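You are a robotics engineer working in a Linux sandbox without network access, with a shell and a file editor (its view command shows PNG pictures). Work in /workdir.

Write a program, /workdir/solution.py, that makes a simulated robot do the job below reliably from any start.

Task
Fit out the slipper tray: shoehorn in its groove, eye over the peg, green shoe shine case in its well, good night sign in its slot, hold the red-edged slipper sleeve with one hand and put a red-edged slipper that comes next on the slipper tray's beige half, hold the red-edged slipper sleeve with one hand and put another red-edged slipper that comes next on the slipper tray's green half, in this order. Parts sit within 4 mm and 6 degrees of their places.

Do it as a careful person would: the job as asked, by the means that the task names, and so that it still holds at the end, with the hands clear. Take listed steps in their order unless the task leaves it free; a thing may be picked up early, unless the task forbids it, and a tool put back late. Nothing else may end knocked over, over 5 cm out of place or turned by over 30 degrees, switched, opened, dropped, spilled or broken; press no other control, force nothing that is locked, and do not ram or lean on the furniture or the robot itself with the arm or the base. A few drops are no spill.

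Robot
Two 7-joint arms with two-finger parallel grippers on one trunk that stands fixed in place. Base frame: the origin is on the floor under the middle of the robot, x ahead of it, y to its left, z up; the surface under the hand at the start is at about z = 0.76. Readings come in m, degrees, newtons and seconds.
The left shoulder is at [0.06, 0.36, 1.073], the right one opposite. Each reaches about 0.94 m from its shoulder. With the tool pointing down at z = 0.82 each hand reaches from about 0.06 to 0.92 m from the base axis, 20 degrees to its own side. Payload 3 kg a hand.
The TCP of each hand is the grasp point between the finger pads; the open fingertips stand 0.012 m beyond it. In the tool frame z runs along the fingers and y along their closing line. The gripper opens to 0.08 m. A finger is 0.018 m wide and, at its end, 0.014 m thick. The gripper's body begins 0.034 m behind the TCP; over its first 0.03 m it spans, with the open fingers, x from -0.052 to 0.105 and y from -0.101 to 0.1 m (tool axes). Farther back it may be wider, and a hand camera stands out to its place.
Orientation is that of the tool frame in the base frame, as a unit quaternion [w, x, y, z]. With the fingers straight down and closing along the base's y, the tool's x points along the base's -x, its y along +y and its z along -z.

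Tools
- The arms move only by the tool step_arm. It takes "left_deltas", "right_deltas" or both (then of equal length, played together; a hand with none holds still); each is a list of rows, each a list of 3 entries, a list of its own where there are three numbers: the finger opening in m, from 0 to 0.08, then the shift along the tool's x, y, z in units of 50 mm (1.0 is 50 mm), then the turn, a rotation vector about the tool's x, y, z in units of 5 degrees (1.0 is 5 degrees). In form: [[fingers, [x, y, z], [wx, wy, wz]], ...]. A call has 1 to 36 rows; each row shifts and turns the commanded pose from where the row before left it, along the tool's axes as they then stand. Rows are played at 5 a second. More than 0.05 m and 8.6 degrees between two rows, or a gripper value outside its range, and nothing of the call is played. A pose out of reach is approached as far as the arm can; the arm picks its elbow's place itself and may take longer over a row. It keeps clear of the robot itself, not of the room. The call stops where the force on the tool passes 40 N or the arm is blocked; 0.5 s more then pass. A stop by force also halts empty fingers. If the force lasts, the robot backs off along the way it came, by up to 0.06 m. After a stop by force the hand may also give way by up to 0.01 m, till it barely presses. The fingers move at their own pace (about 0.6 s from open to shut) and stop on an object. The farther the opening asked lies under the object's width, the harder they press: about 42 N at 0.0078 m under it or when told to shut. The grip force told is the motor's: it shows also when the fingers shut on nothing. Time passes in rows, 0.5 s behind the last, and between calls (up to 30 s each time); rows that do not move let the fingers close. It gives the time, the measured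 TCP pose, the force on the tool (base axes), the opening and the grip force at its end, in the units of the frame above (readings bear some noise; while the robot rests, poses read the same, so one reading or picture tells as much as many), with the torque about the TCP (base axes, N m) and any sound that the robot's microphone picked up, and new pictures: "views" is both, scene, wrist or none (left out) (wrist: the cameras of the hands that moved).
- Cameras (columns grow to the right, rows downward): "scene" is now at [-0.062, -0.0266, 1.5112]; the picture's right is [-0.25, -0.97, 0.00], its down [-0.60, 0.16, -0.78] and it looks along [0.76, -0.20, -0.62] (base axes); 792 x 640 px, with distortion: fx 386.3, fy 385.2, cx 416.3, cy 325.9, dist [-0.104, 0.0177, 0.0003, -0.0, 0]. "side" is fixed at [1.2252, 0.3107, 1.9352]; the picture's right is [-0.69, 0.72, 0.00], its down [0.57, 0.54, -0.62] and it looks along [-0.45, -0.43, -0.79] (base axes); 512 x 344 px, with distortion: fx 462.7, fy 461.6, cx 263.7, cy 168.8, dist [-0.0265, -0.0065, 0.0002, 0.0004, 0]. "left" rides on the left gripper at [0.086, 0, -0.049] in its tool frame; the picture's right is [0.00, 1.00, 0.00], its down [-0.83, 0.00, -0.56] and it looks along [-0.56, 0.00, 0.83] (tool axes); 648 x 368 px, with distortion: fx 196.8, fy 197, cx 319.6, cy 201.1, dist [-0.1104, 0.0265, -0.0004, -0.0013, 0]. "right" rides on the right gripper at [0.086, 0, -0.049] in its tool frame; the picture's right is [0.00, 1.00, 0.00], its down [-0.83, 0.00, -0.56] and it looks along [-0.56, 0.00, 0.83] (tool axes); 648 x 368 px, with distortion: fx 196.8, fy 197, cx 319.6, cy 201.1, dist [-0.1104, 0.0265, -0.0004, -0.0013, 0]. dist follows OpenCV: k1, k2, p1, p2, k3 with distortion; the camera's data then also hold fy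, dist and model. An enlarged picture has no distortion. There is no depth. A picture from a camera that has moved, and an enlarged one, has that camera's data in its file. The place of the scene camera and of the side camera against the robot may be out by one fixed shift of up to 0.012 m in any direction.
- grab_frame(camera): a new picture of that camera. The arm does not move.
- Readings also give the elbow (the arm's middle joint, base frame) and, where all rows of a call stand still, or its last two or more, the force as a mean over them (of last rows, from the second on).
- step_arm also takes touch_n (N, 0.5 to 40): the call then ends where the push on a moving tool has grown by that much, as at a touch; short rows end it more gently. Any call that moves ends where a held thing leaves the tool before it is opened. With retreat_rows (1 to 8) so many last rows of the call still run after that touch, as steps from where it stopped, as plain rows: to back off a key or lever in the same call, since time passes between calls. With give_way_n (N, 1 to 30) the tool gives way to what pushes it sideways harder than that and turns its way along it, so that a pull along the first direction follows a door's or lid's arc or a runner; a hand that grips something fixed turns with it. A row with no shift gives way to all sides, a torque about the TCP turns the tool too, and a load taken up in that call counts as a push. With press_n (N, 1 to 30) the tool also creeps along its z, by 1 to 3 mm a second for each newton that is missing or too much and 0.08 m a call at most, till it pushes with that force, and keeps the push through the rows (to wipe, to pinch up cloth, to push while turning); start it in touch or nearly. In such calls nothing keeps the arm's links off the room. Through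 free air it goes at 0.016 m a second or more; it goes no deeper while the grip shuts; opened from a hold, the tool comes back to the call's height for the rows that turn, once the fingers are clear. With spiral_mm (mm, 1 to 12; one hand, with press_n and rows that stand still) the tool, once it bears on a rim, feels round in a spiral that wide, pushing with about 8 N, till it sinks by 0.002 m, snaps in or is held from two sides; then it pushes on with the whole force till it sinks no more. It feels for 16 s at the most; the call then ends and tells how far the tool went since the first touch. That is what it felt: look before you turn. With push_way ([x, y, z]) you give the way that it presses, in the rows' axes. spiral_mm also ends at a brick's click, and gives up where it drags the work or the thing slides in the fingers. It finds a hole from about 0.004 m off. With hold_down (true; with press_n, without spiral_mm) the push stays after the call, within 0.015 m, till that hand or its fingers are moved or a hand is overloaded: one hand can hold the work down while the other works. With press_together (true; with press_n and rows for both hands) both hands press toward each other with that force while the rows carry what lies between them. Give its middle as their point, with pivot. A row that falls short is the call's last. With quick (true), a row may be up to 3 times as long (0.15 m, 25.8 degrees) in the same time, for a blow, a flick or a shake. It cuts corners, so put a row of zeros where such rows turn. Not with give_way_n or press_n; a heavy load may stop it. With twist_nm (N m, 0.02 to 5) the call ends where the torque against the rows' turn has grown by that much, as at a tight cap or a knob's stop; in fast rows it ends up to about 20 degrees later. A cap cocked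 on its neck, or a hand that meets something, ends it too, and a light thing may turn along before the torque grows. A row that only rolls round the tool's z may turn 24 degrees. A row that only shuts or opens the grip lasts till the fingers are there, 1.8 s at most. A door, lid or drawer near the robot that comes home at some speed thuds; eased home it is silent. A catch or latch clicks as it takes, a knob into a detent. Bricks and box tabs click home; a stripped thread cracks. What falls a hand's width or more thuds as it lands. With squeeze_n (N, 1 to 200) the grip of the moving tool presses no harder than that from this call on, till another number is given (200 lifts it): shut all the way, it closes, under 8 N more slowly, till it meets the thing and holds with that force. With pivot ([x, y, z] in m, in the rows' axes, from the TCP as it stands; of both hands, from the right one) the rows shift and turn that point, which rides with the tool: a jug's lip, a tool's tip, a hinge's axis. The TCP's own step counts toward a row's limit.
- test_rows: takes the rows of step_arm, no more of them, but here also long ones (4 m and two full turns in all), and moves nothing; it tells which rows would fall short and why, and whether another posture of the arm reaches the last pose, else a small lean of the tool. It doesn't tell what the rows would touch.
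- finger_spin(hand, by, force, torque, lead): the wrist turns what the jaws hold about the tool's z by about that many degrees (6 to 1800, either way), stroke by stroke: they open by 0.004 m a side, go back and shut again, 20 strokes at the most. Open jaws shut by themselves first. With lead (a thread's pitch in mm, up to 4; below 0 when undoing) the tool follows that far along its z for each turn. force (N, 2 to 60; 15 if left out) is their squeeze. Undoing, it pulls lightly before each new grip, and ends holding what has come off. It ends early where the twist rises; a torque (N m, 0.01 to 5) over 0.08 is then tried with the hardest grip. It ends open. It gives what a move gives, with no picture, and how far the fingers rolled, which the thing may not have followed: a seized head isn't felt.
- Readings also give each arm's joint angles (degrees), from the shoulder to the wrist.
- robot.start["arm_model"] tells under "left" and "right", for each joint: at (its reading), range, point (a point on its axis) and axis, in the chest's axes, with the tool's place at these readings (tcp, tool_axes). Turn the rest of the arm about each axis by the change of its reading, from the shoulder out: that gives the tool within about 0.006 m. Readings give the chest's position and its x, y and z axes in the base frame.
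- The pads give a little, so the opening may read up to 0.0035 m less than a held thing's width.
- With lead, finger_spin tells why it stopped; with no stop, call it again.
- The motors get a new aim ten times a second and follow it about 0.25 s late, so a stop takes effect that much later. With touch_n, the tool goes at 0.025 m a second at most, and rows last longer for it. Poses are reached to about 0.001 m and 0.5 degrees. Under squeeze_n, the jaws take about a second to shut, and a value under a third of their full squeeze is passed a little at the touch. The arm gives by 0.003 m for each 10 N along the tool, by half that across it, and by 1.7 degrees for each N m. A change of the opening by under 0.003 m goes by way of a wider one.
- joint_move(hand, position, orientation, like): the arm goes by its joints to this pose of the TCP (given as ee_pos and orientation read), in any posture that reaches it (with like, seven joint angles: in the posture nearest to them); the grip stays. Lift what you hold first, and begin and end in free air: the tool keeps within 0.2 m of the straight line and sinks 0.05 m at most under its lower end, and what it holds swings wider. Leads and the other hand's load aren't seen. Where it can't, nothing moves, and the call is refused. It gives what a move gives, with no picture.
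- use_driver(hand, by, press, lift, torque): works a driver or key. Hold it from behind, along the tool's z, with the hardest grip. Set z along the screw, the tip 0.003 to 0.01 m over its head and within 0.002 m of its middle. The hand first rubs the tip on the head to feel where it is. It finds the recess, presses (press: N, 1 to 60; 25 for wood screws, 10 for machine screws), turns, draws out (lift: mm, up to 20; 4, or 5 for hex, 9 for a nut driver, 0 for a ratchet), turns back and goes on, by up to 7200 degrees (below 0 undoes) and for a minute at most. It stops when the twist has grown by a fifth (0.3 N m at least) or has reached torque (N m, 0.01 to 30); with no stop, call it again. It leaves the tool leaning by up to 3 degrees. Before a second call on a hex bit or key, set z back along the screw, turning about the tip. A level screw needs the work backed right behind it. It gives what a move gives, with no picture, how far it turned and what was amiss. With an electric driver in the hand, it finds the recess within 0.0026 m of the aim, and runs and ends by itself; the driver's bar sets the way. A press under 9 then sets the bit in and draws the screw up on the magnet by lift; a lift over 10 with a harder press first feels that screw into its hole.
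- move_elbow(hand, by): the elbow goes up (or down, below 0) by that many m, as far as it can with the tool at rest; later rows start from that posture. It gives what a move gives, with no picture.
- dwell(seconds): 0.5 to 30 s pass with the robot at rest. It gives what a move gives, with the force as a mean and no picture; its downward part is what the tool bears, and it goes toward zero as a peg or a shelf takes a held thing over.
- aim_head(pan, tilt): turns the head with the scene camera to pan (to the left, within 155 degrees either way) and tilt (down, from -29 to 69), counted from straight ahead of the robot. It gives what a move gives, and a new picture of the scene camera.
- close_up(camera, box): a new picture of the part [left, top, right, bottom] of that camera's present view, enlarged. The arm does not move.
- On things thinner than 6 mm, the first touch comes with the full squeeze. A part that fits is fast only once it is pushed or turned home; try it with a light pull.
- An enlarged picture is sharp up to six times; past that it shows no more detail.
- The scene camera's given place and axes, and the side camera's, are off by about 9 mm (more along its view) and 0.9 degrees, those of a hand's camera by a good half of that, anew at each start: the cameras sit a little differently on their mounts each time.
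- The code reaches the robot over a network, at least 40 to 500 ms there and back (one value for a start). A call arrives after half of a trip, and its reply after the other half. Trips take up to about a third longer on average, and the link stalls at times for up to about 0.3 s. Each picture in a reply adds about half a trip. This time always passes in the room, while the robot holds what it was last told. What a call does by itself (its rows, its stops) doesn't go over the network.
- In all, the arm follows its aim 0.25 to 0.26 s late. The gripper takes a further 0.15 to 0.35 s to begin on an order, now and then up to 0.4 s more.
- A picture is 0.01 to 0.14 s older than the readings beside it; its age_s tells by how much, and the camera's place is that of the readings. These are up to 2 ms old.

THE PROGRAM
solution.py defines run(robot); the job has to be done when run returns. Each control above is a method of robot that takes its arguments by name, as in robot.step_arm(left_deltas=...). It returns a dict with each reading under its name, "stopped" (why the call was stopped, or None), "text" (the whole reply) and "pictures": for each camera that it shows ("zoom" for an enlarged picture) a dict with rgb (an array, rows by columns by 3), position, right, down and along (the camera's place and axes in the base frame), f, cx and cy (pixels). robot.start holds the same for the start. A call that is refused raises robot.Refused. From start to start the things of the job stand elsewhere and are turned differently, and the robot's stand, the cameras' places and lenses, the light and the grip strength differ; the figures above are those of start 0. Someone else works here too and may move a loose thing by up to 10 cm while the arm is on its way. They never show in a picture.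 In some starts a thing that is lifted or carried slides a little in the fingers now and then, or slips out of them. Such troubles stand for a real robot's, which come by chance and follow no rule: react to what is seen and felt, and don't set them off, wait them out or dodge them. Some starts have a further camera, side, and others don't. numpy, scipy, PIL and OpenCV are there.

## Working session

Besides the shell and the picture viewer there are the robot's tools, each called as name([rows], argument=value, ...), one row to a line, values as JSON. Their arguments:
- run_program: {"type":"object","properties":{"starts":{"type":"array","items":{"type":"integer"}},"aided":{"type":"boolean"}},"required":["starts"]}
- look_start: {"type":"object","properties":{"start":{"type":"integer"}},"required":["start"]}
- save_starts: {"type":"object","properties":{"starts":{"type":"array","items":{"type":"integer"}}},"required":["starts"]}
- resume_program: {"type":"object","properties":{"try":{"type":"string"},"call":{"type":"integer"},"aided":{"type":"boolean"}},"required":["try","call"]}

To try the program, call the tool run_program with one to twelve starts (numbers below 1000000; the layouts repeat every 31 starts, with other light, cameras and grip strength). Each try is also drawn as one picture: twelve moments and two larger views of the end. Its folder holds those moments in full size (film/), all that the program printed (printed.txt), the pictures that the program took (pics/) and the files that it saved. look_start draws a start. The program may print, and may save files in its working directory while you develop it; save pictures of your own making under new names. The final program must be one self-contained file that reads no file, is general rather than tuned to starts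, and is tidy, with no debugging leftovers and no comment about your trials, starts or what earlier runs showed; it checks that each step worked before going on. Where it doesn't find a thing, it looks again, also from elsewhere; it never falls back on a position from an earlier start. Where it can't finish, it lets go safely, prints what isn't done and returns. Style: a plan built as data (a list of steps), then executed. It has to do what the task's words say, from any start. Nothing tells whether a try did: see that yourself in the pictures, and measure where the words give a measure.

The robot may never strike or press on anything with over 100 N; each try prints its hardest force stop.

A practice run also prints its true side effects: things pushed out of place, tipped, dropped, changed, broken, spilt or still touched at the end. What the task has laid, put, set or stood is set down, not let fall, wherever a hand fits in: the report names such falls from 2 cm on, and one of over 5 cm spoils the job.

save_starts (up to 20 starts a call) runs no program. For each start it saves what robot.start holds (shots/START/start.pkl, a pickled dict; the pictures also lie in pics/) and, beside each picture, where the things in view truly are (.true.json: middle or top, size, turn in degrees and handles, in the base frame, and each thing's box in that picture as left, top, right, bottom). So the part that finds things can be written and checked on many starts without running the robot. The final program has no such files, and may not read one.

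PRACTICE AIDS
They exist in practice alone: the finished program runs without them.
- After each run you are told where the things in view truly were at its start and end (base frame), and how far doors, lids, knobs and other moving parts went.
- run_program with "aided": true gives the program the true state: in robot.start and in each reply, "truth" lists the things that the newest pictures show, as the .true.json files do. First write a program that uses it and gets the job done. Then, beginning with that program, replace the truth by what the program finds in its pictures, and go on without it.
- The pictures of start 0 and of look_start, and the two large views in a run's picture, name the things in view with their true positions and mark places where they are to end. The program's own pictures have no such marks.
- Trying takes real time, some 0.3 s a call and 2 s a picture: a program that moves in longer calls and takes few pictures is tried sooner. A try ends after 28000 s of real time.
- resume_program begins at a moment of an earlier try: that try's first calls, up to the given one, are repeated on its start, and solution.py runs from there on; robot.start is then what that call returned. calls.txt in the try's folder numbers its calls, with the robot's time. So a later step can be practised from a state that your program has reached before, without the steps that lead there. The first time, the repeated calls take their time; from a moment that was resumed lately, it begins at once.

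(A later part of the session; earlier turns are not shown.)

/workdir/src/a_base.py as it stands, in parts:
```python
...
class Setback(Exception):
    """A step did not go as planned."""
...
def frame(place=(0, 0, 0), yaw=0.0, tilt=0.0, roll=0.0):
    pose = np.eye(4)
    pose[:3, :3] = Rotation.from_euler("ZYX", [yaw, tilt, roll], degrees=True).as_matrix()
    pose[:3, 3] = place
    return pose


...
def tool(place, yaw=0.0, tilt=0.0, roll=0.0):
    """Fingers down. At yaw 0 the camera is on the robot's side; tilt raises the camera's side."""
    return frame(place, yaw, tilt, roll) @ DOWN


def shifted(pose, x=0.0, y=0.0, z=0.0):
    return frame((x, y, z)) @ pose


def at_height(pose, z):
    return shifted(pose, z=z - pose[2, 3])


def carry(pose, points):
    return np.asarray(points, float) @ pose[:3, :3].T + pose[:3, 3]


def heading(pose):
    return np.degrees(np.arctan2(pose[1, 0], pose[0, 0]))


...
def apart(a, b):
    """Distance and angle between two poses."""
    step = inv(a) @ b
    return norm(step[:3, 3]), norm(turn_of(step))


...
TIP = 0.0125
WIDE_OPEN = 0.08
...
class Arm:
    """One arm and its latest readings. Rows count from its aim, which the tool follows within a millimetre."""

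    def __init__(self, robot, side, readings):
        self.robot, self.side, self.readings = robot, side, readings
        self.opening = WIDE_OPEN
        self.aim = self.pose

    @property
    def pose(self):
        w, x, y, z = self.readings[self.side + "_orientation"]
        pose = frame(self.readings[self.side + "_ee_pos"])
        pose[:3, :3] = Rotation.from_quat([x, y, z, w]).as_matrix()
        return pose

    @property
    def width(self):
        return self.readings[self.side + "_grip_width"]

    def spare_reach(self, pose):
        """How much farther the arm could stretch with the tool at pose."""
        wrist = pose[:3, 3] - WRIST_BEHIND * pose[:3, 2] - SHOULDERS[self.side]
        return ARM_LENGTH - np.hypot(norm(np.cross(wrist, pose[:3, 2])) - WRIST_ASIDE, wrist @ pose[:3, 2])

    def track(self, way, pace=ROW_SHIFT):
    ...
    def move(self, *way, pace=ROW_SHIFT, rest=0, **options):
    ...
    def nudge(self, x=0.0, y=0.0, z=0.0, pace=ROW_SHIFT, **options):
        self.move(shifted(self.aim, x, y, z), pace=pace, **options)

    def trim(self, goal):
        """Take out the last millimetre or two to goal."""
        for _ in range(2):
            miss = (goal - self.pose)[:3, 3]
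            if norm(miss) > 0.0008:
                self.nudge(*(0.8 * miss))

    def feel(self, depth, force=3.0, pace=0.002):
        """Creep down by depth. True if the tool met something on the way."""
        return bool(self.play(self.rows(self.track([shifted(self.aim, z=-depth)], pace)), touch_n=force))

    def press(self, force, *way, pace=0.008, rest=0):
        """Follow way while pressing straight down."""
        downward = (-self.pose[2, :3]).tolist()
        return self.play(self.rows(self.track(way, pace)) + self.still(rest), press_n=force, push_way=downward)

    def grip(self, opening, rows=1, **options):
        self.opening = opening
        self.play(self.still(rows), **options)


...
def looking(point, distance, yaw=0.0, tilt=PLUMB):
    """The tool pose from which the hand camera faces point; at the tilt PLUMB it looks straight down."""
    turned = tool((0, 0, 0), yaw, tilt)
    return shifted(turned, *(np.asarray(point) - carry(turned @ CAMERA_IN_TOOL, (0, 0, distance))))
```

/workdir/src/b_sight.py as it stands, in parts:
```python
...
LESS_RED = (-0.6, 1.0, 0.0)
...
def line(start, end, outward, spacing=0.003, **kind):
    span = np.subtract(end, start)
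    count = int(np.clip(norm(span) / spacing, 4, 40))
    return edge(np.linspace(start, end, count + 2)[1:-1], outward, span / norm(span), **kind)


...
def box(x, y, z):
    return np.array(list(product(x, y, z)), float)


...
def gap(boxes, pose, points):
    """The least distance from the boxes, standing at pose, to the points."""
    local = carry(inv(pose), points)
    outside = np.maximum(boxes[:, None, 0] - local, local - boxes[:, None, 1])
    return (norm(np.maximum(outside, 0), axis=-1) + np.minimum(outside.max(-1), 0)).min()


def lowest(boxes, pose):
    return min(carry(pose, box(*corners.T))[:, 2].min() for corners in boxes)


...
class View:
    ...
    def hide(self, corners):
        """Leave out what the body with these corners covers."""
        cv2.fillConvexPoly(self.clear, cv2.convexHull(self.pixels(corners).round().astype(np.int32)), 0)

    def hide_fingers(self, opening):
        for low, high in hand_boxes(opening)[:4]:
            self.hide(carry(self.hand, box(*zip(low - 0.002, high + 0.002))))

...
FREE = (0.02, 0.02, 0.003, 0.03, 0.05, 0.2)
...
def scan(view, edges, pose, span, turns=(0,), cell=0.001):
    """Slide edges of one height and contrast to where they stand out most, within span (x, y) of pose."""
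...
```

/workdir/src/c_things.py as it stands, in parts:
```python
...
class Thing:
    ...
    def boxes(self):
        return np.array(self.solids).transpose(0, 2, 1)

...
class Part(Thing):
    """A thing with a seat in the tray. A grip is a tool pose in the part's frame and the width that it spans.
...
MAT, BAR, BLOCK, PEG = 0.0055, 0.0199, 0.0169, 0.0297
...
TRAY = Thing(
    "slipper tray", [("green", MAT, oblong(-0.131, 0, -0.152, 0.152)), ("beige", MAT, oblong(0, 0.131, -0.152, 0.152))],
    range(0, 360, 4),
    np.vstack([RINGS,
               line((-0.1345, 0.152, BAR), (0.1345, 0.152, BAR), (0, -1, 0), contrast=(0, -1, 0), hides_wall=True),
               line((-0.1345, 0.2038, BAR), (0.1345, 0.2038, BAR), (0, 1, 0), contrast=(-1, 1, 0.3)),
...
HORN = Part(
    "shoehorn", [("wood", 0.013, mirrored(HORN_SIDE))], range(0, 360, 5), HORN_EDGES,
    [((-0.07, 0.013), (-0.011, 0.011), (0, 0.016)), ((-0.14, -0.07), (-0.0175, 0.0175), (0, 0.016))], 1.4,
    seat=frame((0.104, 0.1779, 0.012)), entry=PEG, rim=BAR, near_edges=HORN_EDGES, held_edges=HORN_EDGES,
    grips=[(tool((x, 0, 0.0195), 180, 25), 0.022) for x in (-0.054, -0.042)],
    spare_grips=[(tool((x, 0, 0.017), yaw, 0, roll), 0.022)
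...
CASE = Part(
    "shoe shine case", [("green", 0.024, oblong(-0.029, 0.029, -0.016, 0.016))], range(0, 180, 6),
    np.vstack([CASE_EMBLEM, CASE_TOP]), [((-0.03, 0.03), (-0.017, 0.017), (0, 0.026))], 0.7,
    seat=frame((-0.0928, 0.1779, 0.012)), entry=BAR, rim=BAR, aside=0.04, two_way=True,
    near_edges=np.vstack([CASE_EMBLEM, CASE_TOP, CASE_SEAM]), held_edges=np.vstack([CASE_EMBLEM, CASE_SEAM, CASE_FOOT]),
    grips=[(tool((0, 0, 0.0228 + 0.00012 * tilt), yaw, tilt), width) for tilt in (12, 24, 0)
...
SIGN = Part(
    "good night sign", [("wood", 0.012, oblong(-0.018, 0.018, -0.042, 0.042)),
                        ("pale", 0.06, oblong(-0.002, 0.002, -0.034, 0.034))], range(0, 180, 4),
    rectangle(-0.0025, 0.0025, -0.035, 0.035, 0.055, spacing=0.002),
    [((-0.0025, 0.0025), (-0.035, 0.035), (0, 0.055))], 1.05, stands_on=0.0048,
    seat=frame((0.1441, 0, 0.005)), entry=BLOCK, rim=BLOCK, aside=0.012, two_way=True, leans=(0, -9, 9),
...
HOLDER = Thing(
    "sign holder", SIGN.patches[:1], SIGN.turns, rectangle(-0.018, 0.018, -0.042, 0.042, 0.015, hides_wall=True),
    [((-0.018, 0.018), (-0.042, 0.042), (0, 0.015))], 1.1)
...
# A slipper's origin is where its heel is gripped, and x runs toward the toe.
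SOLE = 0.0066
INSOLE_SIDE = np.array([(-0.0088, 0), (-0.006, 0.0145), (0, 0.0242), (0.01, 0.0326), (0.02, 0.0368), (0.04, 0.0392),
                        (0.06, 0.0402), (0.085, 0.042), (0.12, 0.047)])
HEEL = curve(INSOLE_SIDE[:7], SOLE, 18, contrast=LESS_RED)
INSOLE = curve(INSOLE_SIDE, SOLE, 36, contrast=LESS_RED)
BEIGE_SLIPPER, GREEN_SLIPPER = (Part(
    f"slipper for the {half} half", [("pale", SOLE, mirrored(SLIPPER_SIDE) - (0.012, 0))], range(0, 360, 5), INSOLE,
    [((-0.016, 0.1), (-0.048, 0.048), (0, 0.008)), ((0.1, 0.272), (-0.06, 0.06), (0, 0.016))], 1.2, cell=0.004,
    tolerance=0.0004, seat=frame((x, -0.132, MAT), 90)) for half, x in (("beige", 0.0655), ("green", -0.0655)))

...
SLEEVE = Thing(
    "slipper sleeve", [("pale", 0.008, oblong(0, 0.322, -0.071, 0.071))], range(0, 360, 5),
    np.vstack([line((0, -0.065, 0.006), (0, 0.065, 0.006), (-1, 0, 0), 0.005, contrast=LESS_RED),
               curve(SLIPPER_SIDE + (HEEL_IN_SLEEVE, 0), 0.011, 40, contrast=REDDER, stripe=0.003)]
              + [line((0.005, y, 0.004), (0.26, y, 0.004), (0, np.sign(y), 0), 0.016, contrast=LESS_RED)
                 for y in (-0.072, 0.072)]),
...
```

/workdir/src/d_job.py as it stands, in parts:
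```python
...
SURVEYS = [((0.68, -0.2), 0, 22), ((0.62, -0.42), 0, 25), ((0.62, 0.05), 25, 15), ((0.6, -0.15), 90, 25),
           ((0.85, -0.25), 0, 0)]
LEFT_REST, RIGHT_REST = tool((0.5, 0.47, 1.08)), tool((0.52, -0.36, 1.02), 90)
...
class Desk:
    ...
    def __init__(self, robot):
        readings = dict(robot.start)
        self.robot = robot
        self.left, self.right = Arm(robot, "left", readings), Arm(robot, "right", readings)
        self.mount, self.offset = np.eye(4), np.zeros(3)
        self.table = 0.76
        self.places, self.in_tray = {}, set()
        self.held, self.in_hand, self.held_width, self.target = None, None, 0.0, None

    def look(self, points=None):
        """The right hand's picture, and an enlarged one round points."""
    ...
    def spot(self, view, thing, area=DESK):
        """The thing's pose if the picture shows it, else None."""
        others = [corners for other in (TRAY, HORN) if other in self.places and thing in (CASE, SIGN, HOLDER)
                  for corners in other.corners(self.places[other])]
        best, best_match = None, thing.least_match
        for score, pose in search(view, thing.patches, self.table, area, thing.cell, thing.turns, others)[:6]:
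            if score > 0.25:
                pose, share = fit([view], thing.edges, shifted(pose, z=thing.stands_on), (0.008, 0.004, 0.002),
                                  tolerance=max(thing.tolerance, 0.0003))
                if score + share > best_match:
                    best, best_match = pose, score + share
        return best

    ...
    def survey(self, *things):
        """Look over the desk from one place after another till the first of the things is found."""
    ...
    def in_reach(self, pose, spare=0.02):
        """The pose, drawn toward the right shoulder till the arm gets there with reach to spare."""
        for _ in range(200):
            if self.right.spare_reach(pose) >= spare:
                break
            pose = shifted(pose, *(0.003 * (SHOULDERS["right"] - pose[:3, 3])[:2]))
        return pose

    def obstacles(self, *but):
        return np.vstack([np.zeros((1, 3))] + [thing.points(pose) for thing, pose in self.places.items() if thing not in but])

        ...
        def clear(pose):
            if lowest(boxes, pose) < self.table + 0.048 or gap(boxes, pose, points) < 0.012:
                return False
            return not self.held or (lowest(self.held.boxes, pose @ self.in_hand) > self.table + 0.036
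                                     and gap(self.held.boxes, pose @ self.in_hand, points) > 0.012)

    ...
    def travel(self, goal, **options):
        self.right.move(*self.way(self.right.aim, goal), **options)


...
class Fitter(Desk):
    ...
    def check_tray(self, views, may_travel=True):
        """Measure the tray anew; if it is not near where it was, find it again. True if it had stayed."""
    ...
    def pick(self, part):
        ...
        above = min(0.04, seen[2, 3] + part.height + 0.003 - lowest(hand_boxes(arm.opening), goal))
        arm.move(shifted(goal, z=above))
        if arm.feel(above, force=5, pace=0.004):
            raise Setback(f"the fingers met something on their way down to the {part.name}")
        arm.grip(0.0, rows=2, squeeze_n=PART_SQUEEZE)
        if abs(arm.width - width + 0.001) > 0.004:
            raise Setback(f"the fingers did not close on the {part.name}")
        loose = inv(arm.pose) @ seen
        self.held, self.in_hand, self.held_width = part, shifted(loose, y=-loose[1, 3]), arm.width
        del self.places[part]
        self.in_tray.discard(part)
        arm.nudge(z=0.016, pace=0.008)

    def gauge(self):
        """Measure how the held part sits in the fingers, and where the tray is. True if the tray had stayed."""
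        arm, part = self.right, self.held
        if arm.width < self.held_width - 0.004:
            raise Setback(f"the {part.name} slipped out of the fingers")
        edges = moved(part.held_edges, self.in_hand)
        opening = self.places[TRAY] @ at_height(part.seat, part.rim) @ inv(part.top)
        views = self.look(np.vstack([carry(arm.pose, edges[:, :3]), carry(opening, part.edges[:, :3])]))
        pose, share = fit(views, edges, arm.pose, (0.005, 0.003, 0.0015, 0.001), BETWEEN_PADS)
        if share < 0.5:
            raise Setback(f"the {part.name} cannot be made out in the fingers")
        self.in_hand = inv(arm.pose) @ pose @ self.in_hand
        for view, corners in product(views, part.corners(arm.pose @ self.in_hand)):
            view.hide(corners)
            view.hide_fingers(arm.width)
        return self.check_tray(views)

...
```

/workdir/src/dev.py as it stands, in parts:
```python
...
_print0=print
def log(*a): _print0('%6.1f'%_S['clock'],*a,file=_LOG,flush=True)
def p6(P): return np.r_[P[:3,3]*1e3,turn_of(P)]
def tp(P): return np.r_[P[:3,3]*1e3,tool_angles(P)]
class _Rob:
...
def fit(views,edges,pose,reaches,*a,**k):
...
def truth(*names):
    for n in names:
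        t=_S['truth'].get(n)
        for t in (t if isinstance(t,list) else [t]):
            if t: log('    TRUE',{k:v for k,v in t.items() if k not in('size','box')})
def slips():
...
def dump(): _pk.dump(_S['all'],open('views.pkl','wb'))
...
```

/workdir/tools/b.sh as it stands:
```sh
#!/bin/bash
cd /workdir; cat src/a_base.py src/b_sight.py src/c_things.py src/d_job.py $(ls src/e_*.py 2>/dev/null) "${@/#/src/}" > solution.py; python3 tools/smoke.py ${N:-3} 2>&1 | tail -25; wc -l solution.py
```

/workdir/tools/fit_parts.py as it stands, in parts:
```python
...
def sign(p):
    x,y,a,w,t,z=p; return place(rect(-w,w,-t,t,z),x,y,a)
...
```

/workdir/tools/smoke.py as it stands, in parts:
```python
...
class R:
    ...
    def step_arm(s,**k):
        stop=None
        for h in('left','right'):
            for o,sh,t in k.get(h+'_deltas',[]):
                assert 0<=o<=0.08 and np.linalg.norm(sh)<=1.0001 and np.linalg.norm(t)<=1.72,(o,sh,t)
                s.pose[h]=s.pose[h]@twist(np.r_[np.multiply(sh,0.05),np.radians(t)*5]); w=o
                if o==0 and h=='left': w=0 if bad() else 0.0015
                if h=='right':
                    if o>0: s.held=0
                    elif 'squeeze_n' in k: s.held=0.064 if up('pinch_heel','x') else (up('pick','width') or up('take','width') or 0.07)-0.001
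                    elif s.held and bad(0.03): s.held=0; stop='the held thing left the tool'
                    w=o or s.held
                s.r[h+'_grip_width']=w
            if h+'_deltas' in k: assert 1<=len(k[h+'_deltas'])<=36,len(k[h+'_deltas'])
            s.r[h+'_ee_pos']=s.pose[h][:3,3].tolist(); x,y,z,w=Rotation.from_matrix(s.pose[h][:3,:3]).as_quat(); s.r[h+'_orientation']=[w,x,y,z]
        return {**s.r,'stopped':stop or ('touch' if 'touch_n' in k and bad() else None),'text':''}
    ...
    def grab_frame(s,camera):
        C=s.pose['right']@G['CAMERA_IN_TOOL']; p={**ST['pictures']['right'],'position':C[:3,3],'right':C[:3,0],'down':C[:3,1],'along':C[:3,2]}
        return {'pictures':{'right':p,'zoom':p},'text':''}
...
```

```bash
cd /workdir && python3 - <<'E'
import re
def sub(f,a,b):
    s=open(f).read(); assert s.count(a)==1,(f,a,s.count(a)); open(f,'w').write(s.replace(a,b))
sub('src/a_base.py','''    def spare_reach(self, pose):''','''    @property
    def squeeze(self):
        return self.readings[self.side + "_grip_force"]

    @property
    def holds(self):
        return self.opening == 0 and self.width > 0.0007 and self.squeeze > 2

    def spare_reach(self, pose):''')
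sub('src/c_things.py','''SOLE = 0.0066
INSOLE_SIDE = np.array([(-0.0088, 0), (-0.006, 0.0145), (0, 0.0242), (0.01, 0.0326), (0.02, 0.0368), (0.04, 0.0392),
                        (0.06, 0.0402), (0.085, 0.042), (0.12, 0.047)])''','''SOLE, SLIPPER_LENGTH = 0.0065, 0.272
INSOLE_SIDE = np.array([(-0.0087, 0), (-0.0058, 0.0145), (0, 0.0239), (0.01, 0.0322), (0.02, 0.0361), (0.04, 0.0377),
                        (0.06, 0.0388), (0.085, 0.041), (0.11, 0.0443)])''')
sub('src/c_things.py','''BEIGE_SLIPPER, GREEN_SLIPPER = (Part(''','''BEIGE_SLIPPER, GREEN_SLIPPER = SLIPPERS = [Part(''')
sub('src/c_things.py','''    tolerance=0.0004, seat=frame((x, -0.132, MAT), 90)) for half, x in (("beige", 0.0655), ("green", -0.0655)))''','''    tolerance=0.0006, seat=frame((x, -0.132, MAT), 90)) for half, x in (("beige", 0.0655), ("green", -0.0655))]''')
s=open('src/c_things.py').read().rstrip('\n')
open('src/c_things.py','w').write(s+'''
SLEEVE_END = np.vstack([line((0.322, -0.06, 0.004), (0.322, 0.06, 0.004), (1, 0, 0), 0.005, contrast=LESS_RED)]
                       + [line((0.1, y, 0.004), (0.31, y, 0.004), (0, np.sign(y), 0), 0.01, contrast=LESS_RED)
                          for y in (-0.07, 0.07)])
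''')
sub('src/d_job.py','''           ((0.85, -0.25), 0, 0)]''','''           ((0.6, 0.15), -90, 42), ((0.85, -0.25), 0, 0)]''')
sub('src/d_job.py','''        others = [corners for other in (TRAY, HORN) if other in self.places and thing in (CASE, SIGN, HOLDER)
                  for corners in other.corners(self.places[other])]
''','''        alike = SLIPPERS + [SLEEVE] if thing in SLIPPERS else (TRAY, HORN) if thing in (CASE, SIGN) else ()
        others = [corners for other in alike if other in self.places for corners in other.corners(self.places[other])]
''')
sub('src/d_job.py','''        if arm.width < self.held_width - 0.004:
            raise Setback(f"the {part.name} slipped out of the fingers")''','''        if not arm.holds:
            raise Setback(f"the {part.name} slipped out of the fingers")''')
sub('src/d_job.py','''        self.held, self.in_hand, self.held_width = part, shifted(loose, y=-loose[1, 3]), arm.width
''','''        self.held, self.in_hand = part, shifted(loose, y=-loose[1, 3])
        if part is SIGN and part not in self.in_tray:
            self.places[HOLDER] = frame((*seen[:2, 3], self.table), heading(seen))
''')
sub('src/d_job.py','''self.held, self.in_hand, self.held_width, self.target = None, None, 0.0, None''','''self.held, self.in_hand, self.target = None, None, None''')
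E
cat > src/e_slippers.py <<'E'


# ---------------------------------------------------------------- the slippers

# In the sleeve's frame: where its film is pinched, and where that pinch is then held,
# raised to make the mouth gape and drawn back to make room in front of it.
FILM_PINCH = tool((0.284, 0, 0.045), 180)
FILM_HELD = tool((0.354, 0, 0.11), 180)
MOUTH_ROOM = np.array([[(0.002, -0.06, 0), (0.12, 0.06, 0.1)]])
HEEL_INSIDE, HEEL_OUTSIDE, TOE_OUTSIDE = 0.12, 0.035, 0.03

HEEL_GRIP, HEEL_SQUEEZE = tool((0.004, 0, TIP)), 22
BESIDE_HEEL = box((0.004, 0.01, 0.016), (-0.052, 0.052), (0,))
SAGGING = (0.01, 0.01, 0.0005, 0.005, 0.05, 0.2)
LYING = (0.01, 0.01, 0.01, 0.03, 0.1, 0.2)
BETWEEN_TIPS = (0.005, 0.002, 0.002, 0.05, 0.1, 0.1)

# A slipper swings in the grip on its heel, so its toe trails till it hangs. The heel's ways, as (ahead, height):
# up from where the toe is free, and down to the seat, gliding backward so that the toe lands and leans forward.
RISE = [(0.07, 0.19), (0.13, 0.24), (0.19, 0.315)]
GLIDE = [(0.24, 0.31), (0.24, 0.284), (0.09, 0.263), (0, 0.238), (-0.06, 0.197), (-0.1, 0.14), (-0.05, 0.07), (0, 0.008)]


class Job(Fitter):
    """Also lays out the slippers."""

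    def __init__(self, robot):
        super().__init__(robot)
        self.sleeve_home, self.sleeve_stand, self.heel = None, None, None

    def find_sleeve(self):
        """Look down on the sleeve. Once it has been handled, only its closed end is as it was."""
        if SLEEVE not in self.places:
            self.survey(SLEEVE)
        for _ in range(2):
            self.travel(self.in_reach(self.places[SLEEVE] @ tool((0.03, 0, 0.2), 180, 42)), rest=1)
            view = self.look()[0]
            pose = self.spot(view, SLEEVE)
            if pose is None and self.sleeve_home is not None:
                pose = scan(view, SLEEVE_END, self.sleeve_home, (0.12, 0.08), range(-20, 21, 4), cell=0.003)
            if pose is not None:
                self.places[SLEEVE] = pose
                return pose, view
            self.survey(SLEEVE)
        raise Setback("the slipper sleeve cannot be made out")

    def pinch_film(self, spot):
        """Press the left fingertips on the film and gather a fold, anew till they shut on it firmly."""
        arm = self.left
        for _ in range(4):
            arm.opening = 0.03
            arm.move(spot, rest=2)
            arm.feel(0.035, pace=0.004)
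            arm.press(6, rest=4)
            arm.opening = 0.0
            arm.press(6, rest=6)
            if arm.holds and arm.squeeze > 15 and arm.width < 0.003:
                return

    def hold_sleeve(self):
        """Pinch the sleeve's closed end with the left hand and raise it."""
        arm = self.left
        arm.opening, self.right.opening = 0.03, 0.0
        if arm.pose[2, 3] < LEFT_REST[2, 3] - 0.01:
            arm.move(at_height(arm.aim, self.table + 0.2), LEFT_REST)
        sleeve, before = self.find_sleeve()
        arm.move(shifted(sleeve @ FILM_PINCH, z=0.1), sleeve @ FILM_PINCH)
        (was, _), (now, share) = (fit([view], SLEEVE.edges, sleeve, (0.008, 0.004, 0.002), tolerance=SLEEVE.tolerance)
                                  for view in (before, self.look()[0]))
        if apart(now, was)[0] > 0.01 or (share < 0.4 and self.sleeve_home is None):
            raise Setback("the slipper sleeve does not lie where it was seen")
        self.pinch_film(sleeve @ FILM_PINCH)
        if self.sleeve_home is None:
            self.sleeve_home = sleeve
            for back in np.arange(0, 0.1, 0.005):
                self.sleeve_stand = sleeve @ frame((back, 0, 0))
                if gap(MOUTH_ROOM, self.sleeve_stand, self.obstacles(SLEEVE)) > 0:
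                    break
            self.heel = self.sleeve_stand @ frame((HEEL_INSIDE, 0, 0))
        goal = self.sleeve_stand @ FILM_HELD
        arm.move(at_height(shifted(arm.aim, *0.3 * (goal - arm.aim)[:3, 3]), goal[2, 3]), goal, pace=0.015)
        self.places[SLEEVE] = goal @ inv(at_height(FILM_PINCH, FILM_HELD[2, 3]))
        self.check_hold()

    def check_hold(self):
        if not self.left.holds:
            raise Setback("the sleeve is not in the left hand")

    def in_sleeve(self, pose):
        """How far along the sleeve a pose lies, if it is in line with it; else far ahead of it."""
        along, across, _ = (inv(self.sleeve_stand) @ pose)[:3, 3]
        return along if abs(across) < 0.08 else -1.0

    def heel_guesses(self, slipper):
        yield self.heel
        try:
            self.survey(slipper)
            yield self.places.pop(slipper)
        except Setback:
            pass
        for along in (0.08, -0.04, -0.16):
            yield self.sleeve_stand @ frame((along, 0, 0))

    def find_heel(self, slipper):
        """Look down on the heel of the next slipper, first where it is expected. Gives the pictures."""
        self.right.opening = 0.0
        for guess in self.heel_guesses(slipper):
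            guess = frame((*guess[:2, 3], self.table + SOLE / 2), heading(guess))
            self.travel(self.in_reach(guess @ tool((-0.05, 0, 0.11), 180, 30)), rest=1)
            views = self.look(carry(guess, box((-0.05, 0.09), (-0.06, 0.06), (0,))))
            pose = scan(views[0], HEEL, guess, (0.08, 0.06), range(-24, 25, 6))
            pose, share = fit(views, HEEL, pose, (0.004, 0.002), SAGGING, slipper.tolerance)
            if share > 0.7:
                self.heel = frame(pose[:3, 3], heading(pose))
                return views
        raise Setback("no slipper's heel is to be seen")

    def is_bare(self, view):
        """Whether the heel lies clear of the film, with room for the fingers beside it."""
        beside = np.median(redness(view, carry(at_height(self.heel, self.table), BESIDE_HEEL)).reshape(-1, 2), axis=0)
        return self.in_sleeve(self.heel) < (0.06 if beside.min() > 0.3 else 0.0)

    def drag_heel(self):
        """Reach into the sleeve's mouth, press on the heel with shut fingers and draw it out."""
        arm, heel = self.right, at_height(self.heel, self.table)
        drag = -max(self.in_sleeve(heel) - HEEL_OUTSIDE, 0.02) * self.sleeve_stand[:3, 0]
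        arm.move(heel @ tool((-0.065, 0, 0.038), 180, 30))
        arm.move(heel @ tool((0.014, 0, 0.038), 180, 30), pace=0.012)
        arm.feel(0.025, force=2)
        arm.press(7, rest=4)
        arm.press(7, shifted(arm.aim, *drag), pace=0.006)
        arm.nudge(*heel[:3, :3] @ (-0.01, 0, 0.02), pace=0.01)
        self.heel = shifted(heel, *drag)
        self.check_hold()

    def pinch_heel(self, slipper, views):
        """Take the heel by its sides, low enough to hold it and high enough to miss what lies under it.
        The fingers barely span it, so they come down behind it and slide on."""
        arm, behind = self.right, shifted(HEEL_GRIP, x=-0.01, z=-0.001)
        arm.opening = WIDE_OPEN
        self.travel(self.in_reach(self.heel @ shifted(behind, z=0.05), spare=0.004), rest=1)
        views = views + self.look(carry(self.heel, HEEL[:, :3]))
        pose, share = fit(views, HEEL, self.heel, (0.005, 0.003, 0.0015), LYING, tolerance=0.0004)
        if share < 0.6:
            raise Setback("the heel does not stay where it is seen")
        self.heel = frame((*pose[:2, 3], max(pose[2, 3], self.table)), heading(pose))
        above = self.heel @ shifted(behind, z=0.011)
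        arm.move(above, pace=0.02)
        arm.trim(above)
        touched = arm.feel(0.011, pace=0.0015)
        if arm.pose[2, 3] > above[2, 3] - 0.0075:
            raise Setback("the fingers met something on their way down to the heel")
        arm.move(at_height(self.heel @ HEEL_GRIP, arm.aim[2, 3] + 0.0004 * touched), pace=0.004)
        arm.grip(0.0, rows=4, squeeze_n=HEEL_SQUEEZE)
        if not 0.064 < arm.width < 0.078:
            raise Setback("the fingers did not close on the heel")
        self.held, self.in_hand = slipper, inv(at_height(HEEL_GRIP, arm.pose[2, 3] - self.heel[2, 3]))

    def hoisted(self, lying, ahead, height):
        """The tool pose that has the held heel so far from where it would lie, tilted half as much as the slipper."""
        slope = np.degrees(np.arcsin(min(height / SLIPPER_LENGTH, 1)))
        return self.in_reach(lying @ frame((ahead, 0, height), tilt=slope / 2) @ inv(self.in_hand), spare=0.004)

    def draw_out(self):
        """Lift the heel, going backward till the toe has left the sleeve, and on till the slipper hangs."""
        arm, lying = self.right, self.right.aim @ self.in_hand
        back = max(self.in_sleeve(lying) + SLIPPER_LENGTH - TOE_OUTSIDE, 0)
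        for share, height, pace in ((0.035, 0.015, 0.008), (0.45, 0.06, 0.015), (0.9, 0.12, 0.015)):
            arm.move(self.hoisted(lying, -share * back, height), pace=pace)
            self.heel = at_height(arm.pose @ self.in_hand, lying[2, 3])
            if share < 0.5 and not self.left.holds:
                self.put_down()
                self.check_hold()
        arm.move(*(self.hoisted(lying, ahead - back, height) for ahead, height in RISE), pace=0.02)

    def spread(self):
        """Let the hanging slipper down on its half of the mat, toe first."""
        seat = self.places[TRAY] @ self.held.seat
        self.right.move(*(self.hoisted(seat, *station) for station in GLIDE), pace=0.02, rest=1)

    def over_half(self, height):
        """The tool pose that has the held heel over its place, leaning no more than the reach asks for."""
        for roll in range(0, -10, -1):
            pose = self.places[TRAY] @ self.held.seat @ frame((0, 0, height), roll=roll) @ inv(self.in_hand)
            if self.right.spare_reach(pose) > 0.008:
                break
        return pose

    def gauge_slipper(self):
        """Measure how the slipper is shifted and turned in the fingers, and where the tray is."""
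        arm = self.right
        expected = arm.pose @ self.in_hand
        views = self.look(carry(expected, INSOLE[:, :3]))
        for view in views:
            view.hide_fingers(arm.width)
        pose, share = fit(views, INSOLE, expected, (0.01, 0.005, 0.003, 0.0015), BETWEEN_TIPS, self.held.tolerance)
        if share > 0.5:
            change = inv(expected) @ pose
            self.in_hand = self.in_hand @ frame((*change[:2, 3], 0), heading(change))
        for view, corners in product(views, self.held.corners(pose)):
            view.hide(corners)
        self.check_tray(views, may_travel=False)

    def settle(self):
        """Line the slipper up on its half and lay the heel down."""
        arm = self.right
        self.gauge_slipper()
        arm.move(self.over_half(0.005), pace=0.004)
        arm.trim(self.over_half(0.005))
        self.put_down(0.006)

    def put_down(self, depth=None):
        """Lower what the right hand holds till it rests, and let go."""
        arm = self.right
        if depth is None:
            depth = lowest(self.held.boxes[:1], arm.pose @ self.in_hand) - self.table + 0.01
        arm.feel(depth, force=2, pace=0.0015 if depth < 0.02 else 0.004)
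        if self.held in SLIPPERS:
            self.heel = arm.pose @ self.in_hand
        arm.grip(min(arm.width + 0.014, WIDE_OPEN), rows=3)
        self.held = None
        arm.nudge(z=0.05, pace=0.02)

    def lies_right(self, slipper):
        seat = self.places[TRAY] @ slipper.seat
        self.travel(self.in_reach(looking(carry(seat, (0.1, 0, 0)), 0.24, 90, 20)), rest=1)
        views = self.look(carry(seat, INSOLE[:, :3]))
        self.heel, share = fit(views, INSOLE, self.heel, (0.008, 0.004, 0.002), FREE, slipper.tolerance)
        for view, corners in product(views, slipper.corners(self.heel)):
            view.hide(corners)
        self.check_tray(views)
        off = inv(self.places[TRAY] @ slipper.seat) @ self.heel
        return share > 0.6 and norm(carry(off, (0.13, 0, 0))[:2] - (0.13, 0)) < 0.004 and abs(heading(off)) < 3

    def lay_slipper(self, slipper):
        if self.held:
            self.spread()
        else:
            if not self.left.holds:
                self.hold_sleeve()
            for _ in range(4):
                views = self.find_heel(slipper)
                if self.is_bare(views[0]):
                    break
                self.drag_heel()
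            else:
                raise Setback("the heel does not come out of the sleeve")
            self.pinch_heel(slipper, views)
            if np.all(np.less(apart(self.heel, self.places[TRAY] @ slipper.seat), (0.04, 20))):
                self.right.nudge(z=0.01, pace=0.005)
            else:
                self.draw_out()
                self.spread()
        self.settle()
        if not self.lies_right(slipper):
            raise Setback(f"the {slipper.name} does not lie right")
        self.places[slipper] = self.heel
        self.in_tray.add(slipper)
        self.heel = self.sleeve_stand @ frame((0.07, 0, 0))

    def return_sleeve(self):
        """Lay the sleeve down where it was."""
        arm = self.left
        if arm.holds:
            arm.move(at_height(self.sleeve_home @ FILM_PINCH, arm.aim[2, 3]), self.sleeve_home @ FILM_PINCH, pace=0.015)
            arm.feel(0.026, pace=0.004)
        arm.grip(0.04, rows=3)
        arm.move(at_height(arm.aim, LEFT_REST[2, 3]), pace=0.03)

    def regroup(self):
        """After a setback: note what the right hand has lost, and get it clear."""
        arm = self.right
        if self.held and not arm.holds:
            if self.held in SLIPPERS:
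                self.heel = arm.pose @ self.in_hand
            self.held = None
        if not self.held:
            if arm.opening == 0 and arm.width > 0.0007:
                arm.grip(min(arm.width + 0.014, WIDE_OPEN), rows=3)
            arm.move(at_height(arm.aim, max(arm.aim[2, 3], self.table + 0.09)), pace=0.02)

    def withdraw(self):
        """Let go of everything and bring both hands clear."""
        self.regroup()
        if self.held:
            self.put_down()
        self.return_sleeve()
        self.travel(RIGHT_REST)


# ---------------------------------------------------------------- the plan

@dataclass
class Step:
    text: str
    action: callable
    arguments: tuple = ()
    tries: int = 5


PLAN = [
    Step("find the slipper tray", Job.calibrate, tries=3),
    Step("put the shoehorn in its groove, eye over the peg", Job.fit_part, (HORN,)),
    Step("put the shoe shine case in its well", Job.fit_part, (CASE,)),
    Step("put the good night sign in its slot", Job.fit_part, (SIGN,)),
    Step("hold the sleeve and put a slipper on the beige half", Job.lay_slipper, (BEIGE_SLIPPER,)),
    Step("hold the sleeve and put a slipper on the green half", Job.lay_slipper, (GREEN_SLIPPER,)),
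]


def carry_out(job, step):
    """Try the step till it has worked. False if it never does."""
    for attempt in range(step.tries):
        try:
            if attempt:
                job.regroup()
            step.action(job, *step.arguments)
            return True
        except (Setback, job.robot.Refused) as setback:
            print(f"{step.text}: {setback}")
    return False


def run(robot):
    job = Job(robot)
    for number, step in enumerate(PLAN):
        if not carry_out(job, step):
            print("Not done:", "; ".join(rest.text for rest in PLAN[number:]))
            break
    else:
        print("The slipper tray is fitted out.")
    carry_out(job, Step("bring the hands clear", Job.withdraw, tries=3))
E
cat > src/t_all.py <<'E'
_run0=run
def print(*a):
    log('PRINT',*a); _print0('%.0fs'%_S['clock'],str(a[0]).split(': ')[-1][:90])
_co0=carry_out
def carry_out(job,step):
    log('==',step.text); _S['job']=job; r=_co0(job,step)
    return r
def _wrap(name):
    f=getattr(Job,name)
    def g(self,*a,**k):
        r=f(self,*a,**k)
        log('  --',name,r if isinstance(r,(bool,np.bool_)) else '', 'heel',None if self.heel is None else p6(self.heel))
        if name in('find_heel','lies_right','gauge_slipper'): slips()
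        return r
    setattr(Job,name,g)
for _n in ('find_heel','is_bare','pinch_heel','lies_right','gauge_slipper'): _wrap(_n)
_red0=redness
def redness(v,p):
    r=_red0(v,p); log('    redness',np.round(r*100)); return r
def run(robot):
    _S['lag']=0; _S['hash']=int(abs(robot.start['left_ee_pos'][0])*1e4+abs(robot.start['right_ee_pos'][1])*1e4+abs(robot.start['right_ee_pos'][2])*1e4); log('HASH',_S['hash']%4)
    try: _run0(_Rob(robot))
    except Exception: log(_tb.format_exc()); _print0(_tb.format_exc())
    _print0('clock',_S['clock']); dump()
E
cat > src/t_var.py <<'E'
def _pinch(self,spot):
    arm=self.left
    for k in range(4):
        plain=(_S['hash']+k)%2
        arm.opening=0.03; arm.move(spot,rest=2); arm.feel(0.035,pace=0.004); arm.press(6,rest=4); t=_S['clock']
        if plain: arm.grip(0.0,rows=6)
        else: arm.opening=0.0; arm.press(6,rest=6)
        log('PINCH','plain' if plain else 'press','t%.1f w%.1f g%.0f'%(_S['clock']-t,arm.width*1e3,arm.squeeze))
        if arm.holds and arm.squeeze>15 and arm.width<0.003: return
Job.pinch_film=_pinch
def _peek(self,tag):
    if hasattr(self.robot._r,'pose'): return
    self.robot.grab_frame(camera='scene'); log('PEEK',tag,tp(self.right.pose),'w%.1f'%(self.right.width*1e3)); slips(); truth('sign holder')
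_do0=Job.draw_out
def _do(self):
    _do0(self); _peek(self,'top')
Job.draw_out=_do
def _spread(self):
    seat=self.places[TRAY]@self.held.seat
    for a,b in ((0,2),(2,3),(3,6),(6,8)):
        self.right.move(*(self.hoisted(seat,*s) for s in GLIDE[a:b]),pace=0.02,rest=int(b==8)); _peek(self,'glide%d'%b)
Job.spread=_spread
_ph0=Job.pinch_heel
def _ph(self,*a):
    global HEEL_SQUEEZE
    HEEL_SQUEEZE=(22,32)[_S['hash']//2%2]; return _ph0(self,*a)
Job.pinch_heel=_ph
E
python3 - <<'E'
s=open('/workdir/tools/smoke.py').read()
s=s.replace("s.r[h+'_grip_width']=w","s.r[h+'_grip_width']=w; s.r[h+'_grip_force']=30*(o==0)").replace("s.held=0.064","s.held=0.07")
open('/workdir/tools/smoke.py','w').write(s)
E
N=6 tools/b.sh dev.py t_all.py t_var.py
```

```text
0 2 ['0s The slipper tray is fitted out.', 'clock 0.0']
1 9 ['0s The slipper tray is fitted out.']
2 2 ['0s The slipper tray is fitted out.']
3 6 ['0s The slipper tray is fitted out.']
4 8 ['0s Not done:']
5 10 ['0s The slipper tray is fitted out.']
1464 solution.py
```

```bash
cd /workdir && python3 - <<'E'
def sub(f,a,b):
    s=open(f).read(); assert s.count(a)==1,(f,a,s.count(a)); open(f,'w').write(s.replace(a,b))
f='src/e_slippers.py'
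sub(f,'RISE = [(0.07, 0.19), (0.13, 0.24), (0.19, 0.315)]','RISE = [(0.06, 0.19), (0.11, 0.24), (0.17, 0.32)]')
sub(f,'GLIDE = [(0.24, 0.31), (0.24, 0.284), (0.09, 0.263), (0, 0.238), (-0.06, 0.197), (-0.1, 0.14), (-0.05, 0.07), (0, 0.008)]','GLIDE = [(0.24, 0.315), (0.24, 0.284), (0.09, 0.263), (0, 0.238), (-0.06, 0.197), (-0.1, 0.14), (-0.05, 0.07)]')
sub(f,'@ inv(self.in_hand), spare=0.004)','@ inv(self.in_hand), spare=0.01)')
sub(f,'for station in GLIDE), pace=0.02, rest=1)','for station in GLIDE), self.over_half(0.008), pace=0.02, rest=1)')
sub(f,'''        self.heel, share = fit(views, INSOLE, self.heel, (0.008''','''        laid = frame((*self.heel[:2, 3], seat[2, 3]), heading(self.heel))
        self.heel, share = fit(views, INSOLE, laid, (0.008''')
sub(f,'''            self.held = None
        if not self.held:
            if arm.opening''','''            self.held = None
        if self.held in SLIPPERS and arm.pose[2, 3] < self.table + 0.2:
            self.put_down()
        if not self.held:
            if arm.opening''')
sub('src/t_var.py',"for s in GLIDE[a:b]),pace","for s in GLIDE[a:b]),*[self.over_half(0.008)]*(b==8),pace")
E
N=4 tools/b.sh dev.py t_all.py t_var.py
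```

```text
0 2 ['0s The slipper tray is fitted out.', 'clock 0.0']
1 9 ['0s The slipper tray is fitted out.']
2 2 ['0s The slipper tray is fitted out.']
3 4 ['0s The slipper tray is fitted out.']
1467 solution.py
```

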